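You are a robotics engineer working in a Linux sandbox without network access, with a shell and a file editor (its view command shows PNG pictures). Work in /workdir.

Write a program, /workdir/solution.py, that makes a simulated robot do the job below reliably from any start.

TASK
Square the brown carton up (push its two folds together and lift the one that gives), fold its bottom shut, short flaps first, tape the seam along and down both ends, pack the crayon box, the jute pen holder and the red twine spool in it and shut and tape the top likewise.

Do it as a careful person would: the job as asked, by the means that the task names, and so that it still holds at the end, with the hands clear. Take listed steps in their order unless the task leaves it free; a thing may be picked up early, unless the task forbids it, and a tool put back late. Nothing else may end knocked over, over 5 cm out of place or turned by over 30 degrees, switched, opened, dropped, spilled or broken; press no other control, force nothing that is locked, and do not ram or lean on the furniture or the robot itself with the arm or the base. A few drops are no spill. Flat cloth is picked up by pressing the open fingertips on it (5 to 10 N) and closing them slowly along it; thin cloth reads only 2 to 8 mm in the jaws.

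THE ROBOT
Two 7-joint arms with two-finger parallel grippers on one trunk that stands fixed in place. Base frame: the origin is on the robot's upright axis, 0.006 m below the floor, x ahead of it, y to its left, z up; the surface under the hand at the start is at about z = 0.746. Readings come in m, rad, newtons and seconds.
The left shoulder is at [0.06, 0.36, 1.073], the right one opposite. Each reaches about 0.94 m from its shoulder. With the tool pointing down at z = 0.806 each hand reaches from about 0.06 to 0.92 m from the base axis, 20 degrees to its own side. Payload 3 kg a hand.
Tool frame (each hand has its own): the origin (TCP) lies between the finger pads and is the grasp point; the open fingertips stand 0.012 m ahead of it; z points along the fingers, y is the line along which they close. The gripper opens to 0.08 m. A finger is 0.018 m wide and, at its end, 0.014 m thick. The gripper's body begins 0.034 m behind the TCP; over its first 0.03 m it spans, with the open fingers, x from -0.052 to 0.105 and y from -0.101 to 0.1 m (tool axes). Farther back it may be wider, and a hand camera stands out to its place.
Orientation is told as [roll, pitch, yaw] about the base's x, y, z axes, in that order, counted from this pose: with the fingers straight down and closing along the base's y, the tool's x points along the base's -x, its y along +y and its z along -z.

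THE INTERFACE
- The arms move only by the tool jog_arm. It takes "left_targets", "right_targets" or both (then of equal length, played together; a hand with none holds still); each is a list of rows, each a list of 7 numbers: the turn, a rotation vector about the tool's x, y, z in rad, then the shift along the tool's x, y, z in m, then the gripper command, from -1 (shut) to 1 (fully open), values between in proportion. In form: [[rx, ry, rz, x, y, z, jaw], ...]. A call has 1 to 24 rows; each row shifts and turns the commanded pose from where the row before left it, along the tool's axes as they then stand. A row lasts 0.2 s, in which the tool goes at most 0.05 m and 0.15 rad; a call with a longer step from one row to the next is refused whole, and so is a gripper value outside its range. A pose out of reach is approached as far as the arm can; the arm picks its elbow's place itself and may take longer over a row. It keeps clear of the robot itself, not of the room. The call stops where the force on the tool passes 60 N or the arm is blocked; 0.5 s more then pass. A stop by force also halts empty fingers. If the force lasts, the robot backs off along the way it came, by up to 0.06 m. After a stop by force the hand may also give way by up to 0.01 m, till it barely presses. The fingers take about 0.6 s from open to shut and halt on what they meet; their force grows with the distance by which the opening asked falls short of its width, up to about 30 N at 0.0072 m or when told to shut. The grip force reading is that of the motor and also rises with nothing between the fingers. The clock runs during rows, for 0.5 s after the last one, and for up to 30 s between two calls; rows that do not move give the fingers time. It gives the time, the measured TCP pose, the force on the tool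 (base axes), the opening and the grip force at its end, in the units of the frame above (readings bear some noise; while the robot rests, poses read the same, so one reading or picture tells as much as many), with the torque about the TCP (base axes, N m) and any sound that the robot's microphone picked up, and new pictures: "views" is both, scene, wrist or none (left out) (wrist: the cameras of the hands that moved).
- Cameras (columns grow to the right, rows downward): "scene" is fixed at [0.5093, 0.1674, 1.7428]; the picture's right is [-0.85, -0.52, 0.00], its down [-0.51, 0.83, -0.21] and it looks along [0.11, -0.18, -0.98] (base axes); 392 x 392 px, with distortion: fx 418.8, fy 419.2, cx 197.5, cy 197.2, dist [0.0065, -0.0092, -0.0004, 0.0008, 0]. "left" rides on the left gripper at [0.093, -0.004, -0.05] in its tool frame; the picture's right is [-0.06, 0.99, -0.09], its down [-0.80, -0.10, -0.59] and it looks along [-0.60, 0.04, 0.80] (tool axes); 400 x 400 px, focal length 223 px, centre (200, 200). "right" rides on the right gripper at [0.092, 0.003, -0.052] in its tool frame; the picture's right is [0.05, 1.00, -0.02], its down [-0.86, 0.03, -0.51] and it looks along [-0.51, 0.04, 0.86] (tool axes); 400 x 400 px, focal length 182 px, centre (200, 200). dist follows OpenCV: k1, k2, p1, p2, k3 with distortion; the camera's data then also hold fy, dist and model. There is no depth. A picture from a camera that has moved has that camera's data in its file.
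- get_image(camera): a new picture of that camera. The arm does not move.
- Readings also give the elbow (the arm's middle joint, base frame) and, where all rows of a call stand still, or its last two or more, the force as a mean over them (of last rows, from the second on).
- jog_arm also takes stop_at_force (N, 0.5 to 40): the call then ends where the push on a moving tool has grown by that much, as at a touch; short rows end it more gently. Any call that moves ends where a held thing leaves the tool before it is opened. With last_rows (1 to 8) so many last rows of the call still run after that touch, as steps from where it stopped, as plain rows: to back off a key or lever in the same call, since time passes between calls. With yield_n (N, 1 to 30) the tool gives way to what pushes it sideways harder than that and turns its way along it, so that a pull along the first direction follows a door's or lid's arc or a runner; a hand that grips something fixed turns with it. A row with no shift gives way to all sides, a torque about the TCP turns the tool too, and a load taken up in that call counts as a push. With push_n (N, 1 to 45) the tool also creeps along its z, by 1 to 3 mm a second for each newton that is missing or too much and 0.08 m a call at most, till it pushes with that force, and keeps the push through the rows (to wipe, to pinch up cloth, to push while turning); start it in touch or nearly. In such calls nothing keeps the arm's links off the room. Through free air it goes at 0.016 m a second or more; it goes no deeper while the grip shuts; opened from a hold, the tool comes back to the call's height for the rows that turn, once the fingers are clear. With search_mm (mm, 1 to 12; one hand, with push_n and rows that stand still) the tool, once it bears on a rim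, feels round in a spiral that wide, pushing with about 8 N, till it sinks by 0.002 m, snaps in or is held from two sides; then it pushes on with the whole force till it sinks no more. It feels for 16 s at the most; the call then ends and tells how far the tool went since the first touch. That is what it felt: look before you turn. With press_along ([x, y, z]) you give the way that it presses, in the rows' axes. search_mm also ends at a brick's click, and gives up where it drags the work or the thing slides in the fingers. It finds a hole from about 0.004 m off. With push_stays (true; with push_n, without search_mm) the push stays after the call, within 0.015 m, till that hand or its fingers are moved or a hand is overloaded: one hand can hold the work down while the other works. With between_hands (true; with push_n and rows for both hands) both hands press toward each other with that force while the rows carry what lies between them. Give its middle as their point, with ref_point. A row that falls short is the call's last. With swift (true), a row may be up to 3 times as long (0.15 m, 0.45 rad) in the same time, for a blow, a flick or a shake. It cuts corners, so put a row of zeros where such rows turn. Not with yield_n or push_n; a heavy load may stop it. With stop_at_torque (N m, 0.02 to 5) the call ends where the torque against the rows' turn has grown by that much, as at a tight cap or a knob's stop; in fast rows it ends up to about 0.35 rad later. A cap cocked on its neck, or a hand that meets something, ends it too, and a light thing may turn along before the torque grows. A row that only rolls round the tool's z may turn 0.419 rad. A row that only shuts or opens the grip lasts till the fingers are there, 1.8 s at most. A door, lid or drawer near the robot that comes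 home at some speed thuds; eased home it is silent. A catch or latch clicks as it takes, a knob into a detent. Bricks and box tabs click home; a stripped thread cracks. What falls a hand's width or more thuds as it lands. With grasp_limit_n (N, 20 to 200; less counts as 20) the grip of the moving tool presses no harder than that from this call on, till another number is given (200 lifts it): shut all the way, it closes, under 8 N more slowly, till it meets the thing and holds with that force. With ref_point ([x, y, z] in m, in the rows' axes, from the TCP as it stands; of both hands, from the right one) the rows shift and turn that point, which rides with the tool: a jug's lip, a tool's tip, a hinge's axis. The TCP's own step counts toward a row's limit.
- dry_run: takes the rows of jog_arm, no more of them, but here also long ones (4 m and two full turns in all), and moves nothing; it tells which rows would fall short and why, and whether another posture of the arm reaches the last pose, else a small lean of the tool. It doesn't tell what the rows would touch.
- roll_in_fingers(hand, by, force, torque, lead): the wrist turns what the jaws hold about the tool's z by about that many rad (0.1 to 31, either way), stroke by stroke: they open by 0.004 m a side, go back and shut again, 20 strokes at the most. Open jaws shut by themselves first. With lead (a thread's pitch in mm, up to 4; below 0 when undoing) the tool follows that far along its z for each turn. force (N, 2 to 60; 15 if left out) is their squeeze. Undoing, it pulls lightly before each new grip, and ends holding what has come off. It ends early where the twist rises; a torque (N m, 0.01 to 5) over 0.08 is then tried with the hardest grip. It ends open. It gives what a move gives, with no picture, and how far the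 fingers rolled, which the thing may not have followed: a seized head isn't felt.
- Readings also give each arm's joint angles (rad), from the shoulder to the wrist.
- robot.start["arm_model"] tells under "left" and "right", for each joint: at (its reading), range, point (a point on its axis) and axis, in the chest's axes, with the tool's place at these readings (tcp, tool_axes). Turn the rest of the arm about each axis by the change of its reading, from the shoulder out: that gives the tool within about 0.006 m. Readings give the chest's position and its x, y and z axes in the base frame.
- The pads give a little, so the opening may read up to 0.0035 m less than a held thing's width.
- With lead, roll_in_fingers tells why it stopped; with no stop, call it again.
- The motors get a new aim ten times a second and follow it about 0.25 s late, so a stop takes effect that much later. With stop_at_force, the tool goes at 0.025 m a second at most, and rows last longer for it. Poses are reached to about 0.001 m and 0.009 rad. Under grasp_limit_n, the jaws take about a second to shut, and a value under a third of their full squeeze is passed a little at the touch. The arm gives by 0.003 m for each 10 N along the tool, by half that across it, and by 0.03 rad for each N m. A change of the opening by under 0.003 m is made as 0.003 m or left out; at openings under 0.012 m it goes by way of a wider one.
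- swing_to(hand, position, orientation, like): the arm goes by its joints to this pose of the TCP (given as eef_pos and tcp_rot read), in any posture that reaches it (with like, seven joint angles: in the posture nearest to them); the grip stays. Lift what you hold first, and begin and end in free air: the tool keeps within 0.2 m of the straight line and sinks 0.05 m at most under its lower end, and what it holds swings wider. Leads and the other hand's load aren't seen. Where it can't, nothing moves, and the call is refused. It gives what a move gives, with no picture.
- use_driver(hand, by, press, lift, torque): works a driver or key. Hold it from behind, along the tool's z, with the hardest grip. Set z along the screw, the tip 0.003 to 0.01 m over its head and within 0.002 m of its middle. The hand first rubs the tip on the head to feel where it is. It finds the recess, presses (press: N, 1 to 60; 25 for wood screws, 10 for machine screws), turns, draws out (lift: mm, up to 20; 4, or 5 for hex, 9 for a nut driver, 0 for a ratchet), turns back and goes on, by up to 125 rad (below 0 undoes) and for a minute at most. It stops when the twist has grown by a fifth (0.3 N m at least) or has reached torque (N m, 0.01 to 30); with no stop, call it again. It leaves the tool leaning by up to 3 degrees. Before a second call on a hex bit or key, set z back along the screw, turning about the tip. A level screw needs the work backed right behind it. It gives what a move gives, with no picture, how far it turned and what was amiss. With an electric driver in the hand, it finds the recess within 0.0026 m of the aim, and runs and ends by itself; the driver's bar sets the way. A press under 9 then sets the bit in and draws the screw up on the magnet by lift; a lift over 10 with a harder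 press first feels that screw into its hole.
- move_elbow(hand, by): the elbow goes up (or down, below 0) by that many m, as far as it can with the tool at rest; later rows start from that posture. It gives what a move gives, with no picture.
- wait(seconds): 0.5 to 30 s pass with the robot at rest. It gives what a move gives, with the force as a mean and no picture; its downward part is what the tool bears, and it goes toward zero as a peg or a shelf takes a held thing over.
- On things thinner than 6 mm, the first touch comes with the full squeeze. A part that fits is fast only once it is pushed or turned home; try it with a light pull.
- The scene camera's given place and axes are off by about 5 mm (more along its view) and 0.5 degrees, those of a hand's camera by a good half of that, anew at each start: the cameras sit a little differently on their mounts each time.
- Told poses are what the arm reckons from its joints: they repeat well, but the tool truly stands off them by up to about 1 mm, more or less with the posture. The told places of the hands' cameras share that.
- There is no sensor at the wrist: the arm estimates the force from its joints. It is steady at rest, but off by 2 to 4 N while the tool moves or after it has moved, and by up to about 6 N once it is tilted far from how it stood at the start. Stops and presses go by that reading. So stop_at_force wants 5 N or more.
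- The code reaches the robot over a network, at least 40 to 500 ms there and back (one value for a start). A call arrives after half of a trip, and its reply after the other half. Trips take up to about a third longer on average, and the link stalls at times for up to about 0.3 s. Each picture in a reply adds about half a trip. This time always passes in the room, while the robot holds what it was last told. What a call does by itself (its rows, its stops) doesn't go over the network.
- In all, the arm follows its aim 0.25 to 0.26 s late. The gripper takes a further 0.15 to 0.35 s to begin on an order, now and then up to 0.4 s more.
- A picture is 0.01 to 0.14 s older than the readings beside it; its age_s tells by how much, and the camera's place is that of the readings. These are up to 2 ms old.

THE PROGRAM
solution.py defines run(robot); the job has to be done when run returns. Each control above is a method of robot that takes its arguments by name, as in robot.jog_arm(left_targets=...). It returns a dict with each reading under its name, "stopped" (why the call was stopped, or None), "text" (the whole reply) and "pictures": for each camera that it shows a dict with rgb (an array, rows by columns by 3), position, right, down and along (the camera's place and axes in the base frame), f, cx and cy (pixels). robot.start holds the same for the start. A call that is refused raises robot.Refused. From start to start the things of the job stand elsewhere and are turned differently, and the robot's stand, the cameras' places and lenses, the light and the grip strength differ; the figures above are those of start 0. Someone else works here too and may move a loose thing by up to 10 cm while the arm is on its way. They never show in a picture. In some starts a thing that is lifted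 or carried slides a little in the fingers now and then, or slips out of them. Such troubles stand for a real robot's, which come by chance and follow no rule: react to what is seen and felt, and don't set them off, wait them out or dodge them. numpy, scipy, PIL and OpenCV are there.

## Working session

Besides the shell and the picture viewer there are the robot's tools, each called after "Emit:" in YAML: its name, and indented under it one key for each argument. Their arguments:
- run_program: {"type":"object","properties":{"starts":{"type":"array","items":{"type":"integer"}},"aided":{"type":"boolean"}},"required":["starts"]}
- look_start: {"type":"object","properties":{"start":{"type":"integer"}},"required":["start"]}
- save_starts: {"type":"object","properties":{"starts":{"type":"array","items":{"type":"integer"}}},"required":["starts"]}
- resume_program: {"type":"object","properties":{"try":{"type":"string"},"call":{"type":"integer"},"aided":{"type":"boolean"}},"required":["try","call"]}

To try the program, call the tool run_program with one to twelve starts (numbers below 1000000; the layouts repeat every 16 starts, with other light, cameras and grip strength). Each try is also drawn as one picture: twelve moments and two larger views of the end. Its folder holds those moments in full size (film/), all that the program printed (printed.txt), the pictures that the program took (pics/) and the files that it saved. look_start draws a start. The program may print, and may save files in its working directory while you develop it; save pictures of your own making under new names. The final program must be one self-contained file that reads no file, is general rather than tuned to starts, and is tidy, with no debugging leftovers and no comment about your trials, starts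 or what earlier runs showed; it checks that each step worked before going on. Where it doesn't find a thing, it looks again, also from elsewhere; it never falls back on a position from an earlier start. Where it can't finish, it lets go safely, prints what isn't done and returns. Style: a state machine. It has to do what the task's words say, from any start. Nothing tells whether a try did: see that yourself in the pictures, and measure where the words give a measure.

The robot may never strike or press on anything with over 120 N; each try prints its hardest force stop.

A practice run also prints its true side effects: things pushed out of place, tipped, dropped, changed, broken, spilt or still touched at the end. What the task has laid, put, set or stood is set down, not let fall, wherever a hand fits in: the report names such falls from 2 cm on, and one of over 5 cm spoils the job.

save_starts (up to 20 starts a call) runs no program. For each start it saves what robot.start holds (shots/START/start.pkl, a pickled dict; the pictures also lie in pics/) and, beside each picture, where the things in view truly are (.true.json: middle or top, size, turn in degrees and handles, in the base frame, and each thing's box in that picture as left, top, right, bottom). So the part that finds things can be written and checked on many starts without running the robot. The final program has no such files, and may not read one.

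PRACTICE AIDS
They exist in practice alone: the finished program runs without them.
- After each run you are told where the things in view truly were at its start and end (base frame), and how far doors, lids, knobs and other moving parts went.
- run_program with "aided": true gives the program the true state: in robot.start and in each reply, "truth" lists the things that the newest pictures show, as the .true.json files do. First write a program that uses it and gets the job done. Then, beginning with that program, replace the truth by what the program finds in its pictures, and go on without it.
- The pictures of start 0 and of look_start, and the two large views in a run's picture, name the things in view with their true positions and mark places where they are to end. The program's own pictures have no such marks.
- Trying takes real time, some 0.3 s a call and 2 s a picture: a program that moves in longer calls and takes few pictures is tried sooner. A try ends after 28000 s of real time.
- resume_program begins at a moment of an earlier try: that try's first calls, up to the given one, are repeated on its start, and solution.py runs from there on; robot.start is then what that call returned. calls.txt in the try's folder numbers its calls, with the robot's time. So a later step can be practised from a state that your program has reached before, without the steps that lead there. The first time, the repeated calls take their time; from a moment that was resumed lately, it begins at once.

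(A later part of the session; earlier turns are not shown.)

```bash
cd /workdir && cat src/g_job.py | sed -n 1,420p
```

```text
ROLLER, LEG, FAR_PITCH, NEAR_PITCH = vec(-0.184, -0.036, 0), 0.044, -33, 60


class Job:
    """The job as a state machine: each state is a method that does one step, checks it and gives the next state."""

    def __init__(self, robot):
        self.hands, self.room = Hands(robot), Room()
        self.carton = self.gun_home = self.held = self.dropped = None
        self.taped, self.setbacks = set(), Counter()
        self.lookouts = cycle([(0.36, 0.27, 1.2), (0.4, 0.22, 1.14), (0.32, 0.32, 1.15)])

    # Looking

    def rest(self, place, height, bearings=(130, -130)):
        """Both hands go to either side above a place, and give their views of it."""
        poses = {hand: Frame(place.point + 0.2 * outward + height * Z, leaning(outward, 5, outward), OPEN)
                 for hand, outward in zip(HANDS, (toward(place.yaw + angle) for angle in bearings))}
        with suppress(Shortfall):
            self.hands.move({hand: [pose] for hand, pose in poses.items()})
        for hand, pose in poses.items():
            self.hands.relax(hand, pose)
        self.hands.trail.clear()
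        return [self.hands.view(hand) for hand in HANDS]

    def stand_back(self):
        """Raises the hands out of the scene camera's way, to another place each time."""
        x, y, z = next(self.lookouts)
        self.hands.both(lambda side: [Frame((x, side * y, z), DOWN, OPEN)])
        self.hands.trail.clear()

    def make_way(self, hand):
        """Takes the other hand out of this one's way."""
        other, side = next(pair for pair in HANDS.items() if pair[0] != hand)
        self.hands.one(other, Frame((0.35, side * 0.27, 1.08), self.hands.aim[other].axes))

    def see_flat(self):
        room = self.room
        views = self.rest(Place(room.flat.point, room.flat.yaw / 2), 0.3)
        score, place = search(views, FLAT, room.flat, square_grid(0.13, 0.13, 0.012), 0.012, 45, 5)[0]
        if score < 0.25:
            raise Setback("the flat carton is not where it was")
        shift, room.flat = place.distance(room.flat), place
        return shift

    def see_carton(self, views=None, **expected):
        carton = replace(self.carton, **expected)
        for bearings in ((130, -130), (90, -90), (160, -50)):
            score, seen = carton.fitted(views or self.rest(carton.place, 0.34 if carton.upright else 0.4, bearings))
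            if score > 0.26:
                self.carton = seen
                return seen
            views = None
        raise Setback("the carton does not stand as it should")

    def see_thing(self, thing, span=0.13):
        """Looks for a thing near where it was, from where its hand is, and tells whether it is there."""
        views = [self.hands.view(thing.hand)]
        shifts = square_grid(span, span, 0.008)
        near = thing.find(views, thing.place, square_grid(0.016, 0.016, 0.008), 0.008)
        far = thing.find(views, thing.place, shifts[self.room.clearance(thing.place.world(shifts), thing) > 0.015], 0.008)
        score, place = far if far[0] > near[0] + 0.08 * (near[0] > thing.sure) else near
        if score > thing.sure:
            place, thing.sizes = polish(views, thing.shape, place, type(thing).sizes, thing.slack)
            thing.place = Place(place.point, place.yaw if thing.period else thing.place.yaw)
        return score > thing.sure

    def seek(self, thing, views, least):
        """Looks for a thing all over the table, and tells whether anything matches it at least so well."""
        room, step = self.room, 0.024 if thing is self.room.gun else 0.012
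        middle, shifts = room.table.moved(0.25), square_grid(0.26, TABLE_HALF, step)
        spots = middle.world(shifts)
        free = room.clearance(spots, thing) > 0.015
        if thing.place is None and thing is not room.gun:
            free &= room.from_flat(spots) > 0
        score, place = thing.find(views, middle, shifts[free], step)
        if score < least:
            return False
        thing.place = place
        return True

    def look_round(self, thing, least=None):
        self.stand_back()
        return self.seek(thing, [View(self.hands.picture("scene")), *map(self.hands.view, HANDS)], least or thing.sure)

    # Getting ready

    def survey(self):
        hands, room = self.hands, self.room
        start = hands.robot.start["pictures"]
        shots = {hand: [(View(start[hand]), hands.pose(hand))] for hand in HANDS}
        self.stand_back()
        views = [View(hands.picture("scene"))]
        for hand in HANDS:
            picture = hands.picture(hand)
            hands.mount_error[hand] = mount_error(shots[hand] + [(View(picture), hands.pose(hand))])
            views.append(View(picture, hands.pose(hand), hands.mount_error[hand]))
        score, flat = search(views, FLAT, Place((0.58, 0, 0.74)), square_grid(0.24, 0.62, 0.024), 0.024, 72, 8, 20)[0]
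        views += self.rest(Place(flat.point, bearing(flat.point)), 0.36)
        near = square_grid(0.03, 0.03, 0.006)
        score, flat = max((search(views[1:], FLAT, flat.moved(z=z), near, 0.006, 6, 2, 1)[0]
                           for z in np.arange(-0.03, 0.031, 0.004)), key=lambda pair: pair[0])
        if score < 0.25:
            raise Setback("the flat carton is not to be seen")
        room.flat = flat
        front = Place(flat.point, bearing(flat.point)).moved(-0.2)
        room.table = search(views, TABLE, front, square_grid(0.2, 0.3, 0.03), 0.03, 36, 4, 20)[0][1]
        room.leaflet = search(views, LEAFLET, room.table.moved(0.42), square_grid(0.18, 0.36, 0.024), 0.024, 42, 7, 20)[0][1]
        for thing in room.loose:
            if not self.seek(thing, views, thing.sure / 2):
                raise Setback(f"the {thing.name} is not to be seen")
        return self.feel_table

    def feel_table(self):
        hands, room = self.hands, self.room
        self.stand_back()
        hand, spot = room.bare_spot()
        pose = Frame(spot + TIP * Z, DOWN, 0.02)
        hands.one(hand, pose.shifted(0.2 * Z), pose.shifted(0.015 * Z))
        if not hands.one(hand, pose.shifted(-0.015 * Z), step=0.002, stop_at_force=6):
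            raise Setback("the table is not where it was seen")
        room.set_height(hands.pose(hand).point[2] - TIP)
        hands.one(hand, pose.shifted(0.25 * Z))
        self.gun_home = room.gun.place
        room.choose_work_place()
        return self.make_room

    def make_room(self):
        room = self.room
        for thing in (room.gun, room.holder, room.spool, room.box):
            if room.in_the_way(thing):
                self.park(thing)
                if room.in_the_way(thing):
                    raise Setback(f"there is no room for the {thing.name}")
                return self.make_room
        return self.slide

    def slide(self):
        """The hands that reach the flat carton press on it and slide it to where it is squared."""
        room = self.room
        if self.see_flat() > 0.02:
            return self.make_room
        if room.flat.distance(room.squaring) < 0.012 and abs(room.flat.yaw - room.squaring.yaw) < 3:
            return self.square
        stretch = {hand: room.stretch(hand, room.flat.at(0, side * 0.11, 0.22)) for hand, side in HANDS.items()}
        used = list(HANDS) if max(stretch.values()) < 0.77 else [min(HANDS, key=stretch.get)]

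        def on(*stations):
            return {hand: [Frame(place.at(0, HANDS[hand] * 0.11 * (len(used) - 1), TIP + height),
                                 tool_axes(-Z, HANDS[hand] * place.left), 0.07) for place, height in stations] for hand in used}

        if len(used) == 1:
            self.stand_back()
        self.hands.move(on((room.flat, 0.15), (room.flat, 0.03)))
        self.hands.move(on((room.flat, 0.005)), step=0.005)
        self.hands.move(on(*((place, 0.005) for place in room.flat.way_to(room.squaring)), (room.squaring, 0.1)),
                        step=0.015, spin=0.08)
        room.flat = room.squaring
        return self.slide

    # Picking and placing

    def hand_clearance(self, pose, thing):
        centres, radii = hand_balls(pose)
        room = self.room.clearance(centres, thing)
        if self.carton:
            room = np.minimum(room, self.carton.distance(centres))
        return min(*(room - radii), self.room.wrist_room(pose.at(z=-WRIST)))

    def choose_grip(self, thing, grips):
        """The grip that has room and comes most easily to the thing's hand."""
        def cost(grip):
            pose = carried(thing.place, grip)
            twist = abs(wrap(bearing(pose.axes[:, 0]) - HANDS[thing.hand] * 100))
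            return 30 * max(0.015 - self.hand_clearance(pose, thing), 0) + (twist / 250) ** 2 + grip.axes[2, 2]

        for grip in sorted(grips, key=cost):
            pose = carried(thing.place, grip)
            if self.hand_clearance(pose, thing) < -0.015:
                break
            if self.room.stretch(thing.hand, pose.at(z=-WRIST)) < 0.8 and self.hands.reaches(thing.hand, pose.shifted(0.2 * Z), pose):
                return grip
        raise Setback(f"the {thing.name} is out of reach")

    def approach(self, thing, grips):
        """Brings the hand to just above a thing, looking at it twice on the way, and gives the grip out of grips()."""
        hands = self.hands
        for _ in range(5):
            grip = self.choose_grip(thing, grips())
            hands.one(thing.hand, carried(thing.place, grip).shifted(0.22 * Z))
            hands.trail.clear()
            for height in (0.13, 0.05):
                was = thing.place
                hands.one(thing.hand, carried(was, grip).shifted(height * Z), step=0.025)
                seen = self.see_thing(thing)
                if not seen or was.distance(thing.place) > 0.02 or abs(was.yaw - thing.place.yaw) > 15:
                    break
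            else:
                return grip
            hands.retrace()
            if not seen:
                self.look_round(thing, thing.sure / 2)
        raise Setback(f"the {thing.name} is not where it seems to be")

    def take(self, thing, grips=None):
        hands, hand, grip = self.hands, thing.hand, self.approach(thing, grips or thing.grips)
        pose = carried(thing.place, grip)
        if hands.one(hand, pose.shifted(0.04 * Z), pose, step=0.005, stop_at_force=8):
            raise Setback(f"the fingers met something on the way down to the {thing.name}")
        if abs(hands.grip(hand, 0, grasp_limit_n=thing.squeeze) - thing.width) > 0.008:
            raise Setback(f"the fingers did not get the {thing.name}")
        self.held = thing
        return grip

    def put(self, pose, place):
        """Lowers what is held to a pose of the hand, or until it stands, and leaves it at that place."""
        hands, thing, hand = self.hands, self.held, self.held.hand
        if self.lost_hold():
            raise Setback(f"the {thing.name} has slipped out")
        hands.one(hand, pose.shifted(0.02 * Z, 0), step=0.02)
        hands.one(hand, pose.shifted(-0.002 * Z, 0), step=0.003, stop_at_force=8)
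        hands.grip(hand, hands.pose(hand).gap + 0.014)
        hands.trail.clear()
        self.held, thing.place = None, place
        hands.one(hand, hands.aim[hand].shifted(0.2 * Z), step=0.025)

    def park(self, thing, place=None):
        """Carries a thing out of the way, or to a place, as low as the others allow, and sets it down."""
        self.make_way(thing.hand)
        grip = self.take(thing)
        way = [thing.place, *thing.place.way_to(place or self.room.parking(thing, grip))]
        low = all(self.hand_clearance(carried(step, grip), thing) > 0
                  and self.room.clearance(step.point, thing) > 0.05 for step in way) and thing is not self.room.gun
        lift = (0.02 if low else 0.085) * Z
        self.hands.one(thing.hand, *(carried(step, grip).shifted(lift, 0) for step in way), step=0.025)
        self.put(carried(way[-1], grip), way[-1])

    # Squaring the carton and turning it

    def square(self):
        """One hand backs a fold while the other pushes the opposite fold toward it and lifts it, if it gives."""
        hands, flat, side = self.hands, self.room.flat, self.room.backed
        backer, lifter = list(HANDS)[::side]
        outward = side * flat.left

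        def fold(angle):
            return flat.point + outward * (FLAT_HALF - 0.04 * min(1, 1 - cos(angle)))

        def backing(angle, push, rise=0.0):
            lean = np.clip((angle - 50) / 2, 0, 22)
            height = 0.001 + 0.018 * sin(lean)
            block = vec(0.046 * cos(lean) - 0.055 * sin(lean), height + 0.046 * sin(lean) + 0.055 * cos(lean))
            inward = min(-BOARD * sin(angle), ((block[1] - BOARD) * cos(angle) - BOARD) / sin(angle) - block[0])
            axes = leaning(outward, lean, outward)
            return Frame(fold(angle) - outward * (inward + push) + Z * (height + rise) - axes @ (-0.009, 0, TIP), axes, 0.04)

        def lifting(angle, push, rise=0.0):
            axes = leaning(-outward, 4.5, -flat.ahead)
            pad = fold(angle) - outward * (0.22 + 0.15 * cos(angle) + BOARD * sin(angle) - push)
            return Frame(pad + Z * (0.003 + 0.15 * sin(angle) + rise) - axes @ (0, -side * OPEN / 2, TIP), axes, OPEN)

        def through(stations, step=0.005):
            hands.move({backer: [backing(*s) for s in stations], lifter: [lifting(*s) for s in stations]}, step=step)

        through([(2, -0.015, 0.15), (2, -0.008, 0.02), (2, -0.008)], 0.03)
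        through([(2, 0.01), (4, 0.014), (7, 0.016), (10, 0.012)])
        through([(15, 0.008), (20, 0.006), (30, 0.005), (40, 0.004), (48, 0.003)])
        if np.linalg.norm(hands.force(lifter)) > 16:
            self.room.backed = -side
            raise Setback(f"the {lifter} fold does not give")
        through([(angle, 0.003) for angle in range(60, 91, 10)])
        hands.move({backer: [backing(97, 0.003)], lifter: [lifting(97, 0.003, -0.003)]}, step=0.005)
        hands.one(backer, backing(97, -0.012), backing(97, -0.02, 0.003), backing(97, -0.025, 0.04),
                  backing(97, -0.1, 0.15), backing(97, -0.14, 0.25))
        hands.one(lifter, *(lifting(angle, 0, -0.004) for angle in (100, 110, 120, 127, 133, 127, 120, 110, 100, 90)),
                  lifting(90, -0.005, 0.05), step=0.01)
        self.carton = Carton(Place(fold(90) - 0.11 * outward, flat.yaw), "lying", skew=14 * side)
        return self.stand_up

    def roll_over(self, half, grasp, release, tilt):
        """Both hands squeeze the carton, lift it, roll its near side up and set it on the rolling place, which it gives.

        grasp and release are where the fingertips are at first and at last, as (ahead, up) from the carton's place."""
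        hands, place = self.hands, self.carton.place
        goal = Place(self.room.rolling.point, place.yaw)
        start, target = place.at(grasp[0], 0, grasp[1]), goal.at(release[0], 0, release[1])
        top = vec(*(start + target)[:2] / 2, place.point[2] + 0.192)

        def squeeze(side, point, roll, reach=half - 0.003):
            camera, dip = Z * sin(roll) - place.ahead * cos(roll), tilt * roll / 90
            axes = tool_axes(-side * place.left * cos(dip) - camera * sin(dip), camera)
            return Frame(point + side * place.left * (reach + 0.009 * sin(dip)) - axes @ (0, 0, TIP), axes, 0.03)

        def above(side, off, rise, lean):
            outward = side * place.left
            return Frame(start + (half + off) * outward + rise * Z, leaning(outward, lean, -place.ahead), 0.03)

        def beside(side, rise):
            return squeeze(side, start + rise * Z, 0, half + 0.025 + 0.12 * max(sin(-side * self.carton.skew), 0))

        hands.both(lambda side: [above(side, 0.11, 0.16, 0), above(side, 0.06, 0.14, 50)])
        hands.raise_elbow("left")
        hands.both(lambda side: [beside(side, 0.11)])
        hands.raise_elbow("left")
        hands.both(lambda side: [beside(side, 0)])
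        hands.both(lambda side: [squeeze(side, start, 0)], step=0.005)
        hands.both(lambda side: [squeeze(side, top, roll) for roll in range(0, 91, 10)]
                   + [squeeze(side, target + 0.01 * Z, 90)], step=0.02, spin=0.1)
        hands.both(lambda side: [squeeze(side, target, 90), squeeze(side, target, 90, half + 0.025)], step=0.004)
        hands.trail.clear()
        hands.both(lambda side: [squeeze(side, vec(*target[:2], place.point[2] + 0.28), 90, half + 0.035)])
        return goal

    def stand_up(self):
        if abs(self.see_carton().skew) > 35:
            raise Setback("the carton does not stay square")
        place = self.roll_over(HALF_LENGTH, (0, 0.118), (0.04, 0.129), 0)
        self.see_carton(place=place, stance="across", skew=0)
        return self.fold_short

    def tip_on_end(self):
        place = self.roll_over(HALF_WIDTH, (0, 0.129), (0.035, 0.114), 8)
        self.see_carton(place=place.moved(0.035), stance="on end")
        return self.set_upright

    def set_upright(self):
        place = self.roll_over(HALF_WIDTH, (-0.035, 0.145), (0.031, 0.09), 8)
        self.see_carton(place=place, stance="along", upright=True, flaps=(0, 0, 0, 0), shut=False)
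        return self.spread

    def swivel(self, stance):
        """The right hand pinches a long flap and turns the carton by a quarter, back onto the work place."""
        carton, work = self.carton, self.room.work
        outward, quarter = (X, -90) if carton.stance == "across" else (-Y, 90)
        axes = tool_axes(-Z, np.cross(outward, Z))
        pinch = Frame(outward * HALF_WIDTH + Z * (carton.top + 0.058), axes, 0)
        lean = -0.06 * sin(carton.flaps[3]) * outward
        first = carried(carton.place, pinch.shifted(lean, 0.06))
        self.hands.move({"left": [self.hands.aim["left"].shifted(0.12 * carton.place.left)],
                         "right": [first.shifted(0.08 * Z), first]})
        self.hands.one("right", carried(carton.place, pinch.shifted(0, 0.04)), step=0.01)
        if not 0.0015 < self.hands.grip("right", 0, grasp_limit_n=200) < 0.006:
            raise Setback("the fingers did not get the flap")
        self.hands.one("right", *(carried(place, pinch) for place in carton.place.way_to(work.moved(yaw=quarter), 20)))
        self.hands.grip("right", 0.05)
        self.hands.one("right", self.hands.aim["right"].shifted(0.08 * Z))
        self.see_carton(place=work, stance=stance)

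    # The flaps

    def on_flap(self, side, angle, radius, lean, off=0.0, face=1):
        """A fingertip on the flap at one side, `radius` from its crease; face is 1 outside and -1 inside."""
        carton = self.carton
        outward = side * carton.place.left
        along, normal = Z * cos(angle) - outward * sin(angle), face * (outward * cos(angle) + Z * sin(angle))
        if carton.stance == "across":
            crease = carton.place.at(0.004, side * HALF_LENGTH, carton.middle + SHORT_HINGE) - 0.008 * carton.place.ahead
            axes, fingers = leaning(outward, lean, toward(carton.place.yaw + side * 158)), (-side,)
        else:
            crease = carton.place.at(0, side * HALF_WIDTH, carton.middle + LONG_HINGE)
            axes, fingers = leaning(outward, lean, outward), (-1, 1)
        return touching(axes, 0.06, crease + along * radius + normal * (0.002 + off), normal, fingers)

    def fold_short(self):
        """Bends the short flaps far in, so that they spring back to about level.

        They bind on the long flaps if the carton has sprung out of square. Pushing off their middles works against that,
        and where they bind even so, the fingertips drag the carton square."""
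        hands, carton = self.hands, self.carton
        squaring = self.room.backed * (-1 if carton.upright else 1) * carton.place.ahead
        free = [(0, 0.055, 40), (15, 0.054, 40), (30, 0.052, 38), (45, 0.05, 35)]
        tight = [(57, 0.047, 33), (69, 0.044, 30), (80, 0.04, 25), (90, 0.036, 20), (105, 0.032, 20), (120, 0.03, 20)]
        deep = [(135, 0.03, 20), (150, 0.03, 12), (166, 0.03, 8), (180, 0.03, 0)]

        def through(stations, drag=0.0):
            return lambda side: [self.on_flap(side, *s).shifted(side * (drag - 0.005) * squaring) for s in stations]

        hands.both(through([(0, 0.13, 30, 0.04), (0, 0.055, 40, 0.015)]))
        hands.both(through(free), step=0.006)
        drag = 0
        for station in tight:
            for drag in (drag, 0.0055, 0.01, -0.003, 0.003):
                hands.both(through([station], drag), step=0.003)
                load = np.mean([np.linalg.norm(hands.force(hand)) for hand in HANDS])
                if load < 14:
                    break
            if load > 30:
                raise Setback("the short flaps bind")
        hands.both(through(deep, drag), step=0.003)
        hands.both(through((tight + deep)[:1:-1] + [(90, 0.03, 25, 0.12)], drag), step=0.012)
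        if min(self.see_carton(flaps=(95, 95, *carton.flaps[LONG])).flaps[SHORT]) < 70:
            raise Setback("a short flap sprang back")
        return self.turn_along

    def turn_along(self):
        self.swivel("along")
        return self.fold_long

    def turn_across(self):
        self.swivel("across")
        return self.fold_short

    def fold_long(self):
        first = int(min(0, *self.carton.flaps[LONG]))

        def arc(angles):
            return lambda side: [self.on_flap(side, angle, 0.055 - 0.015 * max(angle, 0) / 90, 35) for angle in angles]

        self.hands.both(lambda side: [self.on_flap(side, first, 0.14, 35, 0.04), self.on_flap(side, first, 0.055, 35, 0.02)])
        if self.hands.both(arc([*range(first, 45, 15), 50]), step=0.004, stop_at_force=22):
            self.hands.retrace()
            self.see_carton()
            return self.turn_across
        self.hands.both(arc((60, 75, 90, 102)), step=0.004)
        self.hands.both(lambda side: arc((75, 60, 45, 30))(side) + [self.on_flap(side, 0, 0.14, 35, 0.04)], step=0.012)
        if min(self.see_carton(flaps=(90, 90, 45, 45)).flaps[LONG]) < 30:
            raise Setback("a long flap sprang back")
        return self.tape

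    def spread(self):
```

```bash
cd /workdir && sed -n 420,660p src/g_job.py
```

```text
    def spread(self):
        """Bends the long flaps out to let a hand into the carton; bent farther, they would not stay in later."""
        def arc(angles):
            return lambda side: [self.on_flap(side, -a, 0.055 - a / 9000, 15 + a / 10, face=-1) for a in angles]

        self.hands.both(lambda side: [self.on_flap(side, 0, radius, 15, off, -1)
                                      for radius, off in ((0.14, 0), (0.1, 0.012), (0.055, 0.012))])
        self.hands.both(arc(range(10, 101, 15)), step=0.005)
        self.hands.both(lambda side: arc(range(90, 14, -15))(side) + [self.on_flap(side, -15, 0.14, 15, face=-1)], step=0.012)
        if max(self.see_carton(flaps=(0, 0, -48, -48)).flaps[LONG]) > -35:
            raise Setback("a long flap sprang back")
        return self.pack

    def raise_long(self):
        first = int(min(self.carton.flaps[LONG]))

        def under(side, angle, off=0.0):
            return self.on_flap(side, angle, 0.06, np.interp(angle, (-70, -20), (52, 35)), off)

        def outside(side):
            return under(side, first, 0.01).shifted(0.03 * side * self.carton.place.left)

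        self.hands.both(lambda side: [outside(side).shifted(0.1 * Z), outside(side)])
        self.hands.both(lambda side: [under(side, first, 0.01)] + [under(side, a) for a in np.linspace(first, 20, 8)], step=0.006)
        self.hands.both(lambda side: [under(side, a) for a in (0, -15, -30)] + [under(side, -30).shifted(0.1 * Z)], step=0.015)
        if max(map(abs, self.see_carton(flaps=(0, 0, 0, 0)).flaps[LONG])) > 20:
            raise Setback("a long flap does not stay up")
        return self.turn_across

    # Taping

    def hold_seam(self, pose):
        """The left fingertips press both long flaps flat."""
        self.hands.one("left", pose.shifted(0.12 * Z + 0.12 * self.carton.place.left), pose.shifted(0.07 * Z))
        self.hands.one("left", pose, step=0.006)

    def leave_seam(self):
        pose, aside = self.hands.aim["left"], self.carton.place.at(-0.07, 0.24, self.carton.top + 0.12)
        self.hands.one("left", pose.shifted(0.07 * Z), Frame(aside, pose.axes))

    def roller(self, x, z, pitch, y=0.0):
        """The right hand with the gun's roller x along the seam and z over it, the handle leaning back by pitch."""
        place = self.carton.place
        axes = tool_axes(place.left, Z * cos(pitch) - place.ahead * sin(pitch))
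        return Frame(place.at(x, y, self.carton.top + z) - axes @ ROLLER, axes, 0)

    def roll(self, *stations, step=0.006):
        """Moves the roller through the stations and gives what was heard meanwhile."""
        self.hands.heard = ""
        self.hands.one("right", *(self.roller(*station) for station in stations), step=step)
        if self.hands.pose("right").gap > self.held.width + 0.004:
            raise Setback("the tape gun has twisted in the fingers")
        return self.hands.heard

    def press_roller(self, end, z, pitch):
        """Edges the roller toward an end wall until the wrist's torque shows that it presses firmly, and gives its x."""
        lever = -ROLLER @ (cos(pitch), sin(pitch), 0)

        def push_at(x):
            self.roll((end * x, z, pitch))
            return -end * self.carton.place.left @ self.hands.state["right_wrist_torque"] / lever

        x, touches, idle = 0.13, 0, push_at(0.132)
        while x > 0.107:
            x -= 0.001 if touches else 0.002
            push = push_at(x) - idle
            touches += push > 2
            if push > 5.5 or touches > 7:
                return end * x
        raise Setback("the roller does not meet the carton")

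    def lay_strip(self):
        """Lays tape up the far end, along the seam and down the near end, and cuts it by tipping the blade in.

        The roller passes clear of the two edges, as it would catch on them."""
        place = self.carton.place
        self.hands.swing_elbow_out("right", 0.65 + 2.7 * place.local(self.room.SHOULDERS["right"])[1])
        self.hold_seam(Frame(place.at(-0.07, 0, self.carton.top + 0.002), tool_axes(-Z, -place.ahead), OPEN))
        self.roll((0.138, -LEG, FAR_PITCH + 10), step=0.02)
        x = self.press_roller(1, -LEG, FAR_PITCH)
        if not any("rip" in self.roll((x - more, -LEG, FAR_PITCH), (x - more, -0.02, FAR_PITCH)) for more in (0, 0.002, 0.005)):
            raise Setback("the tape does not stick")
        self.hands.one("right", self.hands.aim["right"].shifted(0.015 * Z), step=0.006)
        self.roll((x + 0.004, 0, FAR_PITCH), (x + 0.002, 0.018, -20), (x - 0.017, 0.018, -15), (x - 0.018, 0.007, -15), step=0.004)
        self.roll((0.08, 0.007, 0), (0.045, 0.007, 0))
        self.leave_seam()
        self.roll((-0.095, 0.007, 10), (-0.1, 0.007, 55), step=0.008)
        self.hold_seam(self.on_flap(1, 90, FLAP, 30, -0.008).shifted(0.04 * place.ahead))
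        self.roll((-0.108, 0.007, 55), (-0.112, 0.015, 55), (-0.13, 0.015, NEAR_PITCH), step=0.003)
        x = self.press_roller(-1, -0.008, NEAR_PITCH)
        self.roll((x, -LEG, NEAR_PITCH))
        if "snap" not in self.roll((x, -LEG, 48), (x, -LEG, 36)):
            self.roll((x + 0.003, -LEG, 28))
        self.carton.shut = True
        self.roll((-0.15, -LEG, 36))

    def tape(self):
        hands, gun, place = self.hands, self.room.gun, self.carton.place
        way_in = [Frame(place.at(-0.05, -0.3, 0.33), tool_axes(-Z, -place.ahead), 0), self.roller(0.02, 0.08, 0, -0.27)]
        hands.one("left", hands.aim["left"].shifted(0.12 * place.left))
        grip = self.take(gun)
        hands.one("right", hands.aim["right"].shifted(0.05 * Z), step=0.01)
        hands.one("right", hands.aim["right"].shifted(0.25 * Z), *way_in, self.roller(0.14, 0.08, -5))
        try:
            self.lay_strip()
        except Setback as setback:
            if self.lost_hold():
                raise
            print(setback)
            away = 0.03 * unit(hands.aim["right"].world(ROLLER) - place.at(z=self.carton.top - 0.1))
            hands.one("right", hands.aim["right"].shifted(away), step=0.01)
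        self.leave_seam()
        home = self.gun_home if self.carton.upright else gun.place
        hands.one("right", hands.aim["right"].shifted(0.11 * Z), *way_in[::-1], carried(home, grip).shifted(0.28 * Z, 0))
        self.put(carried(home, grip), home)
        return self.check_tape

    def check_tape(self):
        place, top = self.carton.place, self.carton.top
        views = self.rest(place, top + 0.13, (160, -35)) + self.rest(place, top + 0.22)
        if self.see_carton(views, flaps=(90, 90, 90, 90), shut=True).tape_contrast(views).min() < 0.03:
            self.carton.shut = False
            raise Setback("the strip is not whole")
        self.taped.add("top" if self.carton.upright else "bottom")
        return self.tidy_up if self.carton.upright else self.tip_on_end

    def tidy_up(self):
        gun = self.room.gun
        if gun.place.distance(self.gun_home) > 0.025 or abs(wrap(gun.place.yaw - self.gun_home.yaw)) > 12:
            self.park(gun, self.gun_home)

    # Packing

    def pack(self):
        """The crayon box is laid across the middle and the other two stand on it, clear of the short flaps' swing."""
        hands, room, place = self.hands, self.room, self.carton.place
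        if not room.goods:
            return self.raise_long
        thing = room.goods[0]
        hand, side = thing.hand, HANDS[thing.hand]
        self.make_way(hand)
        grip = self.take(thing, thing.packing_grips)
        y, z = 0.004 * side, BOARD
        if thing is not room.box:
            y = np.clip(place.local(room.box.place.point)[1], -0.008, 0.008) + side * (0.031 if thing is room.spool else -0.031)
            z += room.box.sizes[2]
        goal = Place(place.at(0, y, z), place.yaw + side * 90 - bearing(grip.axes[:, 0]))
        pose = carried(goal, grip).shifted(0, 0)
        if thing is room.box:
            edge, tilt = goal.point - side * thing.sizes[0] * place.left, turn(place.ahead, side * 15)
            pose = Frame(edge + tilt @ (pose.point - edge), tilt @ pose.axes, 0)
        over_flaps = self.carton.top + FLAP + 0.015
        hands.one(hand, hands.aim[hand].shifted(over_flaps * Z), pose.shifted((over_flaps - z) * Z), step=0.03)
        slant = side * (place.yaw - bearing(place.point - room.SHOULDERS[hand]))
        hands.swing_elbow_out(hand, (27 - slant) / 25)  # keeps the forearm off the near short flap
        self.put(pose, goal)
        if self.see_thing(thing, 0.04) or not self.look_round(thing):
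            room.loose.remove(thing)
        self.see_carton()
        return self.pack

    # Setbacks

    def lost_hold(self):
        slipped = "left the tool" in (self.hands.state["stopped"] or "")
        return self.held and (slipped or self.hands.pose(self.held.hand).gap < self.held.width / 2)

    def let_go(self):
        """Takes the hands back out of the work, which also sets down what they hold where it was taken."""
        if self.lost_hold():
            self.dropped = self.held
            self.hands.trail.clear()
        self.hands.retrace()
        self.held = None
        for hand in HANDS:
            pose, clear = self.hands.aim[hand], self.hands.robot.start[hand + "_eef_pos"][2] - 0.05
            with suppress(Setback):
                self.hands.one(hand, pose.shifted(max(clear - pose.point[2], 0) * Z))
        self.hands.trail.clear()

    def retrieve(self):
        """Finds what has slipped out of the fingers, and takes it out of the way if it lies there."""
        thing = self.dropped
        if not self.look_round(thing, thing.sure / 2):
            raise Setback(f"the {thing.name} is not to be seen")
        if thing in self.room.goods and self.carton and self.carton.holds(thing.place.point):
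            self.room.loose.remove(thing)
        elif self.room.in_the_way(thing):
            self.park(thing)
        self.dropped = None
        return self.recover

    def recover(self):
        """Looks how things stand and gives the state that goes on from there."""
        if self.room.work is None:
            return self.survey
        carton = self.carton and self.see_carton()
        if self.dropped:
            return self.retrieve
        if carton is None:
            return self.make_room
        if carton.stance == "across":
            return self.turn_along if min(carton.flaps[SHORT]) > 75 else self.fold_short
        if carton.stance != "along":
            return self.stand_up if carton.stance == "lying" else self.set_upright
        if "bottom" in self.taped and not carton.upright:
            return self.tip_on_end
        if carton.shut:
            return self.check_tape
        if carton.upright and self.room.goods:
            return self.spread if max(carton.flaps[LONG]) > -35 else self.pack
        if min(carton.flaps[LONG]) < -20:
            return self.raise_long
        return self.fold_long if min(carton.flaps[SHORT]) > 75 or min(carton.flaps[LONG]) > 25 else self.turn_across

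    def run(self, state=None):
        state = state or self.survey
        for _ in range(100):
            state = state and self.step(state)
        done = {"squaring the carton": self.carton and self.carton.stance != "lying",
                "shutting and taping the bottom": "bottom" in self.taped,
                **{f"packing the {thing.name}": False for thing in self.room.goods},
                "shutting and taping the top": "top" in self.taped}
        print("Done." if all(done.values()) else "Not done: " + ", ".join(step for step in done if not done[step]))

    def step(self, state):
        try:
            return state()
        except Setback as setback:
            print(f"{state.__name__}: {setback}")
            self.setbacks[state.__name__] += 0.5 if self.lost_hold() else 1
            self.let_go()
            return self.recover if self.setbacks[state.__name__] < 4 else None


def run(robot):
    Job(robot).run()
```

```bash
cd /workdir && cat src/a_geom.py src/b_vision.py src/c_shapes.py src/d_carton.py
```

```text
from collections import Counter
from contextlib import suppress
from dataclasses import dataclass, replace
from itertools import cycle

import cv2
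import numpy as np
from scipy.optimize import minimize
from scipy.spatial.transform import Rotation

X, Y, Z = np.eye(3)
DOWN = np.diag([-1.0, 1.0, -1.0])
HANDS = {"left": 1, "right": -1}
OPEN, TIP, WRIST = 0.08, 0.012, 0.21


def vec(*parts):
    return np.array(parts, float)


def unit(v):
    return v / np.linalg.norm(v)


def sin(degrees):
    return np.sin(np.radians(degrees))


def cos(degrees):
    return np.cos(np.radians(degrees))


def wrap(degrees, period=360):
    return (degrees + period / 2) % period - period / 2


def bearing(v):
    return np.degrees(np.arctan2(v[1], v[0]))


def toward(degrees):
    return vec(cos(degrees), sin(degrees), 0)


def turn(axis, degrees):
    return Rotation.from_rotvec(unit(axis) * np.radians(degrees)).as_matrix()


def tool_axes(z, x):
    """The tool's orientation with the fingers along z and the camera on the side of x."""
    z = unit(z)
    x = unit(x - z * (x @ z))
    return np.column_stack([x, np.cross(z, x), z])


class Frame:
    """A point with three axes; as a pose of a hand it may also name the opening of the fingers."""

    def __init__(self, point, axes, gap=None):
        self.point, self.axes, self.gap = np.array(point, float), axes, gap

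    def world(self, local):
        return self.point + np.asarray(local) @ self.axes.T

    def local(self, world):
        return (np.asarray(world) - self.point) @ self.axes

    def at(self, x=0.0, y=0.0, z=0.0):
        return self.world(vec(x, y, z))

    def shifted(self, shift, gap=None):
        return Frame(self.point + shift, self.axes, self.gap if gap is None else gap)


class Place(Frame):
    """An upright frame, turned by yaw degrees."""

    def __init__(self, point, yaw=0.0):
        self.yaw, self.ahead, self.left = float(yaw), toward(yaw), toward(yaw + 90)
        super().__init__(point, np.column_stack([self.ahead, self.left, Z]))

    def moved(self, x=0.0, y=0.0, z=0.0, yaw=0.0):
        return Place(self.at(x, y, z), self.yaw + yaw)

    def distance(self, other):
        return np.linalg.norm((self.point - other.point)[:2])

    def way_to(self, other, steps=10):
        return [Place(self.point + (other.point - self.point) * k, self.yaw + wrap(other.yaw - self.yaw) * k)
                for k in np.arange(1, steps + 1) / steps]


class View:
    """One picture with its camera, and the maps that shapes are matched against."""

    def __init__(self, picture, tool=None, mount_error=(0, 0, 0)):
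        self.origin = np.float32(picture["position"])
        self.axes = np.float32([picture["right"], picture["down"], picture["along"]])
        self.focal = np.float32([picture["f"], picture.get("fy") or picture["f"]])
        self.centre = np.float32([picture["cx"], picture["cy"]]) - 0.5
        self.dist = picture.get("dist")
        self.rgb = rgb = cv2.GaussianBlur(np.float32(picture["rgb"]), (0, 0), 0.8)
        gx, gy = (cv2.Scharr(np.log(rgb + 20), -1, *order) / 32 for order in ((1, 0), (0, 1)))
        slope = np.sqrt((gx * gx + gy * gy).sum(2)) + 1e-6
        busy = slope / (slope + 0.08)
        redness = (rgb[..., 0] - rgb[..., 1]) / (rgb[..., 0] + rgb[..., 1] + 10)
        maps = np.dstack([(gy * gy - gx * gx).sum(2) / slope ** 2 * busy, -2 * (gx * gy).sum(2) / slope ** 2 * busy,
                          np.clip((redness - 0.3) / 0.12, 0, 1), busy])
        self.free = np.ones(slope.shape, np.float32)
        if tool is not None:
            self.origin += tool.axes @ mount_error
            self.hide_hand(tool)
        self.maps = {0: maps * self.free[..., None]}

    def hide_hand(self, tool):
        parts = [[(x, side * (tool.gap / 2 + y), z) for x in (-0.011, 0.011)
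                  for y, z in ((-0.002, 0.013), (0.016, 0.013), (0.028, -0.04), (0.002, -0.04))] for side in (-1, 1)]
        parts.append([(0.022, y, z) for y in (-0.1, 0.1) for z in (-0.033, -0.08)])
        for corners in parts:
            cv2.fillConvexPoly(self.free, cv2.convexHull(np.int32(self.pixels(tool.world(corners)))), 0)

    def pixels(self, points):
        local = (np.float32(points) - self.origin) @ self.axes.T
        depth = np.maximum(local[..., 2], 0.01)
        x, y = local[..., 0] / depth, local[..., 1] / depth
        if self.dist is not None:
            k1, k2, p1, p2, k3 = np.float32(self.dist)
            r = np.minimum(x * x + y * y, 1)
            gain = 1 + r * (k1 + r * (k2 + r * k3))
            x, y = x * gain + 2 * p1 * x * y + p2 * (r + 2 * x * x), y * gain + p1 * (r + 2 * y * y) + 2 * p2 * x * y
        return np.stack([x, y], -1) * self.focal + self.centre

    @staticmethod
    def sample(image, pixels):
        rows = np.clip(pixels, -9, 9999).reshape(-1, pixels.shape[-2], 2)
        return cv2.remap(image, rows, None, cv2.INTER_LINEAR).reshape(pixels.shape[:-1] + image.shape[2:])

    def blurred(self, blur):
        if blur not in self.maps:
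            gain = np.hypot(1, blur / 1.5)
            self.maps[blur] = cv2.GaussianBlur(self.maps[0], (0, 0), blur) * np.float32([gain, gain, 1, 1])
        return self.maps[blur]

    def response(self, points, lines, tints, blur=0):
        """For each probe: how well the picture bears it out, and whether it is in view."""
        pixels = self.pixels(points)
        step = self.pixels(points + 0.002 * lines) - pixels
        dx, dy = step[..., 0], step[..., 1]
        seen = self.sample(self.blurred(blur), pixels)
        edge = (seen[..., 0] * (dx * dx - dy * dy) + seen[..., 1] * 2 * dx * dy) / (dx * dx + dy * dy + 1e-3)
        return edge + (seen[..., 2:] * tints).sum(-1), self.sample(self.free, pixels)


# A shape is an array of probes: a point, the direction of an edge there, and weights for redness and for texture.

def edges(corners, spacing, closed=False):
    corners = np.array(corners, float)
    probes = []
    for a, b in zip(corners, np.roll(corners, -1, 0) if closed else corners[1:]):
        count = max(1, round(np.linalg.norm(b - a) / spacing))
        part = np.zeros((count, 8))
        part[:, :3] = a + (b - a) * (np.arange(count)[:, None] + 0.5) / count
        part[:, 3:6] = unit(b - a)
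        probes.append(part)
    return np.vstack(probes)


def circle(centre, radius, count):
    angles = np.arange(count) * 360 / count
    probes = np.zeros((count, 8))
    probes[:, :3] = centre
    probes[:, :2] += radius * np.column_stack([cos(angles), sin(angles)])
    probes[:, 3:5] = np.column_stack([-sin(angles), cos(angles)])
    return probes


def oblong(x0, x1, y0, y1, z, spacing):
    return edges([(x0, y0, z), (x1, y0, z), (x1, y1, z), (x0, y1, z)], spacing, closed=True)


def tinted(probes, red=0.0, busy=0.0):
    probes[:, 3:] = (0, 0, 0, red, busy)
    return probes


def match(views, shape, place, blur=0, shifts=np.zeros((1, 3))):
    """The mean response to a shape (or a list of them, one a view) at a place, for each of the shifts."""
    total = weight = 0
    for view, probes in zip(views, shape if isinstance(shape, list) else [shape] * len(views)):
        if len(probes):
            points = np.float32(place.world(probes[:, :3]) + shifts[:, None])
            borne, seen = view.response(points, np.float32(probes[:, 3:6] @ place.axes.T), probes[:, 6:], blur)
            total, weight = total + borne.sum(-1), weight + 0.75 * seen.sum(-1) + 0.25 * len(probes)
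    return np.zeros(len(shifts)) + total / (weight + 1)


def square_grid(half_x, half_y, step):
    xs, ys = (np.arange(-round(half / step), round(half / step) + 1) * step for half in (half_x, half_y))
    return np.array([(x, y, 0) for x in xs for y in ys])


def scan(views, shape, around, shifts, yaws, blur, count=1):
    """The best few places, well apart, among the given shifts and turns of a place."""
    shifts = shifts @ around.axes.T
    scores = np.array([match(views, shape, around.moved(yaw=yaw), blur, shifts) for yaw in yaws])
    found = []
    for _ in range(count):
        i, j = np.unravel_index(scores.argmax(), scores.shape)
        found.append((scores[i, j], Place(around.point + shifts[j], around.yaw + yaws[i])))
        scores[max(0, i - 1):i + 2, np.linalg.norm(shifts - shifts[j], axis=1) < 0.025] = -9
    return found


def search(views, shape, around, shifts, step, yaw_span=0, yaw_step=1, seeds=12):
    """Coarse-to-fine search; gives (score, place) pairs, the best first."""
    pixel = np.mean([np.linalg.norm(view.origin - around.point) / view.focal[0] for view in views])
    blur = lambda size: round(0.5 * size / pixel)
    yaws = np.arange(-round(yaw_span / yaw_step), round(yaw_span / yaw_step) + 1) * yaw_step
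    found = scan(views, shape, around, shifts, yaws, blur(step), seeds)
    while step > 0.0008:
        step, yaw_step = step / 2, yaw_step / 2
        yaws = np.arange(-2, 3) * yaw_step if yaw_span else [0]
        found = [scan(views, shape, place, square_grid(2 * step, 2 * step, step), yaws, blur(step))[0]
                 for _, place in found]
        found = sorted(found, key=lambda pair: -pair[0])[:max(3, len(found) * 2 // 3)]
    return found


def polish(views, build, place, sizes, slack):
    """Refines a place together with the sizes that `build` takes, each within about its slack."""
    steps = np.r_[0.002, 0.002, 2, slack]

    def cost(change):
        x, y, yaw, *grown = change * steps
        return 0.01 * change[3:] @ change[3:] - match(views, build(*np.add(sizes, grown)), place.moved(x, y, yaw=yaw))[0]

    fits = [minimize(cost, np.zeros(len(steps)), method="Nelder-Mead", options=dict(
        initial_simplex=np.eye(len(steps) + 1, len(steps), -1) * reach, xatol=0.05, fatol=0.001)) for reach in (1, -1)]
    x, y, yaw, *grown = min(fits, key=lambda fit: fit.fun).x * steps
    return place.moved(x, y, yaw=yaw), np.add(sizes, grown)


TABLE_HALF, SILL = 0.615, 0.035
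TABLE = edges([(0.6, -TABLE_HALF, 0), (0, -TABLE_HALF, 0), (0, TABLE_HALF, 0), (0.6, TABLE_HALF, 0)], 0.03)

LEAFLET_HALF, LEAFLET_LEAN, LEAFLET_DEPTH, LEAFLET_TOP = 0.21, 0.152, 0.193, 0.265
LEAFLET = np.vstack([
    edges([(0, -LEAFLET_HALF, 0.002), (0, LEAFLET_HALF, 0.002)], 0.02),
    edges([(0, LEAFLET_HALF, 0.002), (LEAFLET_LEAN, LEAFLET_HALF, LEAFLET_TOP),
           (LEAFLET_LEAN, -LEAFLET_HALF, LEAFLET_TOP), (0, -LEAFLET_HALF, 0.002)], 0.03),
    tinted(edges([(0.035, -0.19, 0.06), (0.035, 0.19, 0.06)], 0.03), busy=1)])

# The flat carton about its middle: the folds lie at either end of y, the slots between the flaps nearer the left one.
FLAT_HALF, FLAT_DEPTH = 0.185, 0.13
FLAT = np.vstack([
    edges([(-0.128, 0.186, 0.004), (-FLAT_DEPTH, 0.036, 0.009), (-FLAT_DEPTH, -0.184, 0.01),
           (FLAT_DEPTH, -0.184, 0.01), (FLAT_DEPTH, 0.036, 0.009), (0.128, 0.186, 0.004)], 0.02, closed=True),
    *(edges([(side * 0.06, 0.036, 0.009), (side * 0.12, 0.036, 0.009)], 0.012) for side in (-1, 1))])

# The tape gun about the point where it is gripped, x toward the roller, the roll on the side of y.
GUN_HUB, GUN_ROLLER = vec(0.077, 0.026, 0.054), vec(0.184, -0.036, 0.054)
GUN = np.vstack([
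    circle(GUN_HUB, 0.037, 18), circle(GUN_HUB, 0.053, 12), circle(GUN_ROLLER, 0.01, 4),
    edges([(0.02, 0.011, 0.036), (-0.109, 0.011, 0.036), (-0.109, -0.011, 0.036), (0.02, -0.011, 0.036)], 0.015),
    tinted(circle(GUN_HUB, 0.025, 8), red=1), tinted(edges([(-0.1, 0, 0.036), (0.015, 0, 0.036)], 0.012), red=1),
    tinted(edges([(-0.01, 0.04, 0.03), (-0.13, 0.04, 0.03), (-0.13, -0.04, 0.03), (0.02, -0.04, 0.03)], 0.04), red=-1)])


def spool_shape(radius=0.0245, height=0.043):
    top = vec(0, 0, height)
    return np.vstack([
        circle(top * 0.9, radius, 16), circle(top * 0.1, radius, 8), circle(top, 0.008, 12),
        tinted(circle(top, 0.017, 6), red=1), tinted(circle(top * 0.15, 0.016, 8), red=1),
        tinted(circle(top, 0.003, 6), red=-1), tinted(circle(top, 0.045, 8), red=-1)])


def holder_shape(radius=0.028, height=0.071):
    top = vec(0, 0, height)
    return np.vstack([
        circle(top, radius - 0.001, 12), circle(top, radius - 0.004, 16), circle(top * 0.03, radius, 8),
        tinted(circle(top, 0.014, 8), red=1), tinted(circle(top, 0.003, 6), red=1),
        tinted(circle(top * 0.05, 0.02, 6), red=-1), tinted(circle(top, radius + 0.007, 8), red=-1)])


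def box_shape(half_length=0.05, half_width=0.025, height=0.024):
    def outline(margin, z, spacing):
        return oblong(-half_length - margin, half_length + margin, -half_width - margin, half_width + margin, z, spacing)

    return np.vstack([outline(0, height, 0.008), outline(0, 0, 0.025),
                      tinted(outline(-0.015, height, 0.012), red=-0.5, busy=1),
                      tinted(outline(0.025, height / 2, 0.03), busy=-1)])


PADS = np.vstack([edges([(0.0082, side * 0.042, 0.0105), (0.0082, side * 0.0495, 0.0105), (0.0082, side * 0.0495, -0.004),
                         (-0.0105, side * 0.0495, -0.004), (-0.0105, side * 0.043, -0.004)], 0.0015) for side in (-1, 1)])


def mount_error(shots):
    """How far a hand's camera sits off its told place (tool axes), from (view, tool) pairs of the open fingertips."""
    view, tool = shots[0]
    sight = tool_axes(tool.local(view.origin), Y)
    best = np.zeros(3)
    for step, count, blur in ((0.001, 9, 1), (0.0002, 5, 0)):
        line = np.arange(-count, count + 1) * step
        shifts = best + np.stack(np.meshgrid(line, line, 2 * line), -1).reshape(-1, 3) @ sight.T
        best = shifts[sum(match([view], PADS, tool, blur, shifts @ tool.axes.T) for view, tool in shots).argmax()]
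    return -best


HALF_LENGTH, HALF_WIDTH, FLAP, BOARD = 0.112, 0.077, 0.076, 0.0035
SHORT_HINGE, LONG_HINGE = 0.049, 0.053
WALLS = [(X, HALF_LENGTH, HALF_WIDTH, SHORT_HINGE), (-X, HALF_LENGTH, HALF_WIDTH, SHORT_HINGE),
         (Y, HALF_WIDTH, HALF_LENGTH, LONG_HINGE), (-Y, HALF_WIDTH, HALF_LENGTH, LONG_HINGE)]
SHORT, LONG = slice(0, 2), slice(2, 4)

# How the carton may stand: the way of its seam, and the way that the end which is being worked on faces.
STANCES = {"lying": (Y, -X), "across": (Y, Z), "along": (X, Z), "on end": (-Z, X)}


@dataclass
class Carton:
    """The opened carton. Flap angles are in degrees, 0 straight and 90 shut, in the order of WALLS."""

    place: Place
    stance: str
    flaps: tuple = (0, 0, 0, 0)
    upright: bool = False
    skew: float = 0.0
    shut: bool = False

    @property
    def middle(self):
        if self.stance in ("lying", "on end"):
            return BOARD / 2 + (HALF_WIDTH if self.stance == "lying" else HALF_LENGTH)
        return LONG_HINGE + (BOARD / 2 if self.upright else FLAP)

    @property
    def top(self):
        return self.middle + LONG_HINGE + BOARD / 2

    def panels(self):
        """The corners of the four flaps and then of the four walls, in the frame of the place."""
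        flaps, walls = [], []
        for (normal, reach, half, hinge), angle in zip(WALLS, self.flaps):
            side, crease = np.cross(Z, normal), normal * (reach + 0.001) + Z * hinge
            tip = crease + FLAP * (Z * cos(angle) - normal * sin(angle))
            foot = crease - Z * (hinge + LONG_HINGE + (0 if self.upright else FLAP))
            for group, end, span in ((flaps, tip, side * (half - 0.002)), (walls, foot, side * (half + 0.001))):
                group.append([crease - span, end - span, end + span, crease + span])
        seam, end = STANCES[self.stance]
        corners = np.array(flaps + walls) @ tool_axes(end, seam).T + Z * self.middle
        across = np.cross(end, seam)
        return corners + (corners @ across)[..., None] * (across * (cos(self.skew) - 1) + seam * sin(self.skew))

    def distance(self, points):
        """How far points are from the nearest wall or flap."""
        panels = self.panels()
        offsets = self.place.local(points)[..., None, :] - panels[:, 0]
        for side in (panels[:, 1] - panels[:, 0], panels[:, 3] - panels[:, 0]):
            offsets -= side * np.clip((offsets * side).sum(-1) / (side * side).sum(-1), 0, 1)[..., None]
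        return np.linalg.norm(offsets, axis=-1).min(-1)

    def holds(self, point):
        return self.upright and (np.abs(self.place.local(point)[:2]) < (HALF_LENGTH, HALF_WIDTH)).all()

    def shape(self, views, only=range(8), spacing=0.015):
        """For each view, the edges that it can see."""
        panels = self.panels()
        probes = np.vstack([edges(panels[i], spacing, closed=i >= 4 and abs(self.flaps[i - 4]) > 25) for i in only])
        base, u, v = panels[:, 0], panels[:, 1] - panels[:, 0], panels[:, 3] - panels[:, 0]
        inverse = np.linalg.inv(np.stack([u, v, np.cross(u, v)], 1))
        start = (probes[None, :, :3] - base[:, None]) @ inverse
        shapes = []
        for view in views:
            rays = self.place.local(view.origin) - probes[:, :3]
            rays = (rays / np.linalg.norm(rays, axis=1, keepdims=True)) @ inverse
            length = -start[..., 2:] / (rays[..., 2:] + 1e-9)
            inside = (np.abs((start + rays * length)[..., :2] - 0.5) < 0.52).all(-1)
            shapes.append(probes[~(inside & (length[..., 0] > 0.008)).any(0)])
        return shapes

    def tape_contrast(self, views):
        """How much more orange the seam's line is than the board beside it, from down one end to down the other."""
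        line = [(vec(x, 0, self.top), Z) for x in np.linspace(-0.1, 0.1, 11)]
        line += [(vec(end * (HALF_LENGTH + 0.002), 0, self.top - down), end * X) for end in (-1, 1) for down in (0.018, 0.032)]
        across = np.outer((-0.007, 0.007, -0.055, 0.055), Y)
        contrast = np.zeros((len(line), len(views)))
        for i, (point, normal) in enumerate(line):
            for j, view in enumerate(views):
                if unit(self.place.local(view.origin) - point) @ normal > 0.2:
                    red, _, blue = view.sample(view.rgb, view.pixels(self.place.world(point + across))).T
                    orange = (red - blue) / (red + blue + 10)
                    contrast[i, j] = orange[:2].min() - orange[2:].mean()
        return contrast.max(1)

    def with_flap(self, index, angle):
        return replace(self, flaps=tuple(angle if i == index else old for i, old in enumerate(self.flaps)))

    def fitted(self, views):
        """The carton in this stance as the views show it, and how well they do."""
        near = square_grid(0.12, 0.12, 0.012)
        carton = replace(self, place=search(views, self.shape(views), self.place, near, 0.012, 42, 6)[0][1])
        for _ in range(2):
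            if carton.stance == "lying":
                carton = max((replace(carton, skew=skew) for skew in range(-74, 76, 2)),
                             key=lambda c: match(views, c.shape(views), c.place, 1)[0])
            elif carton.stance != "on end":
                for i in () if carton.shut else (2, 3, 0, 1):
                    carton = max((carton.with_flap(i, angle) for angle in range(-99, 121, 3)),
                                 key=lambda c: match(views, c.shape(views, [i], 0.008), c.place, 1)[0]
                                 + 0.08 * (abs(c.flaps[i] - self.flaps[i]) < 25))
                carton = max((replace(carton, skew=skew, place=carton.place.moved(yaw=yaw))
                              for skew in range(-8, 9) for yaw in np.arange(-3, 3.1, 0.75)),
                             key=lambda c: match(views, c.shape(views), c.place)[0])
            score, place = search(views, carton.shape(views), carton.place, square_grid(0.02, 0.02, 0.004),
                                  0.004, 6, 2, seeds=3)[0]
            carton = replace(carton, place=place)
        return score, carton
```

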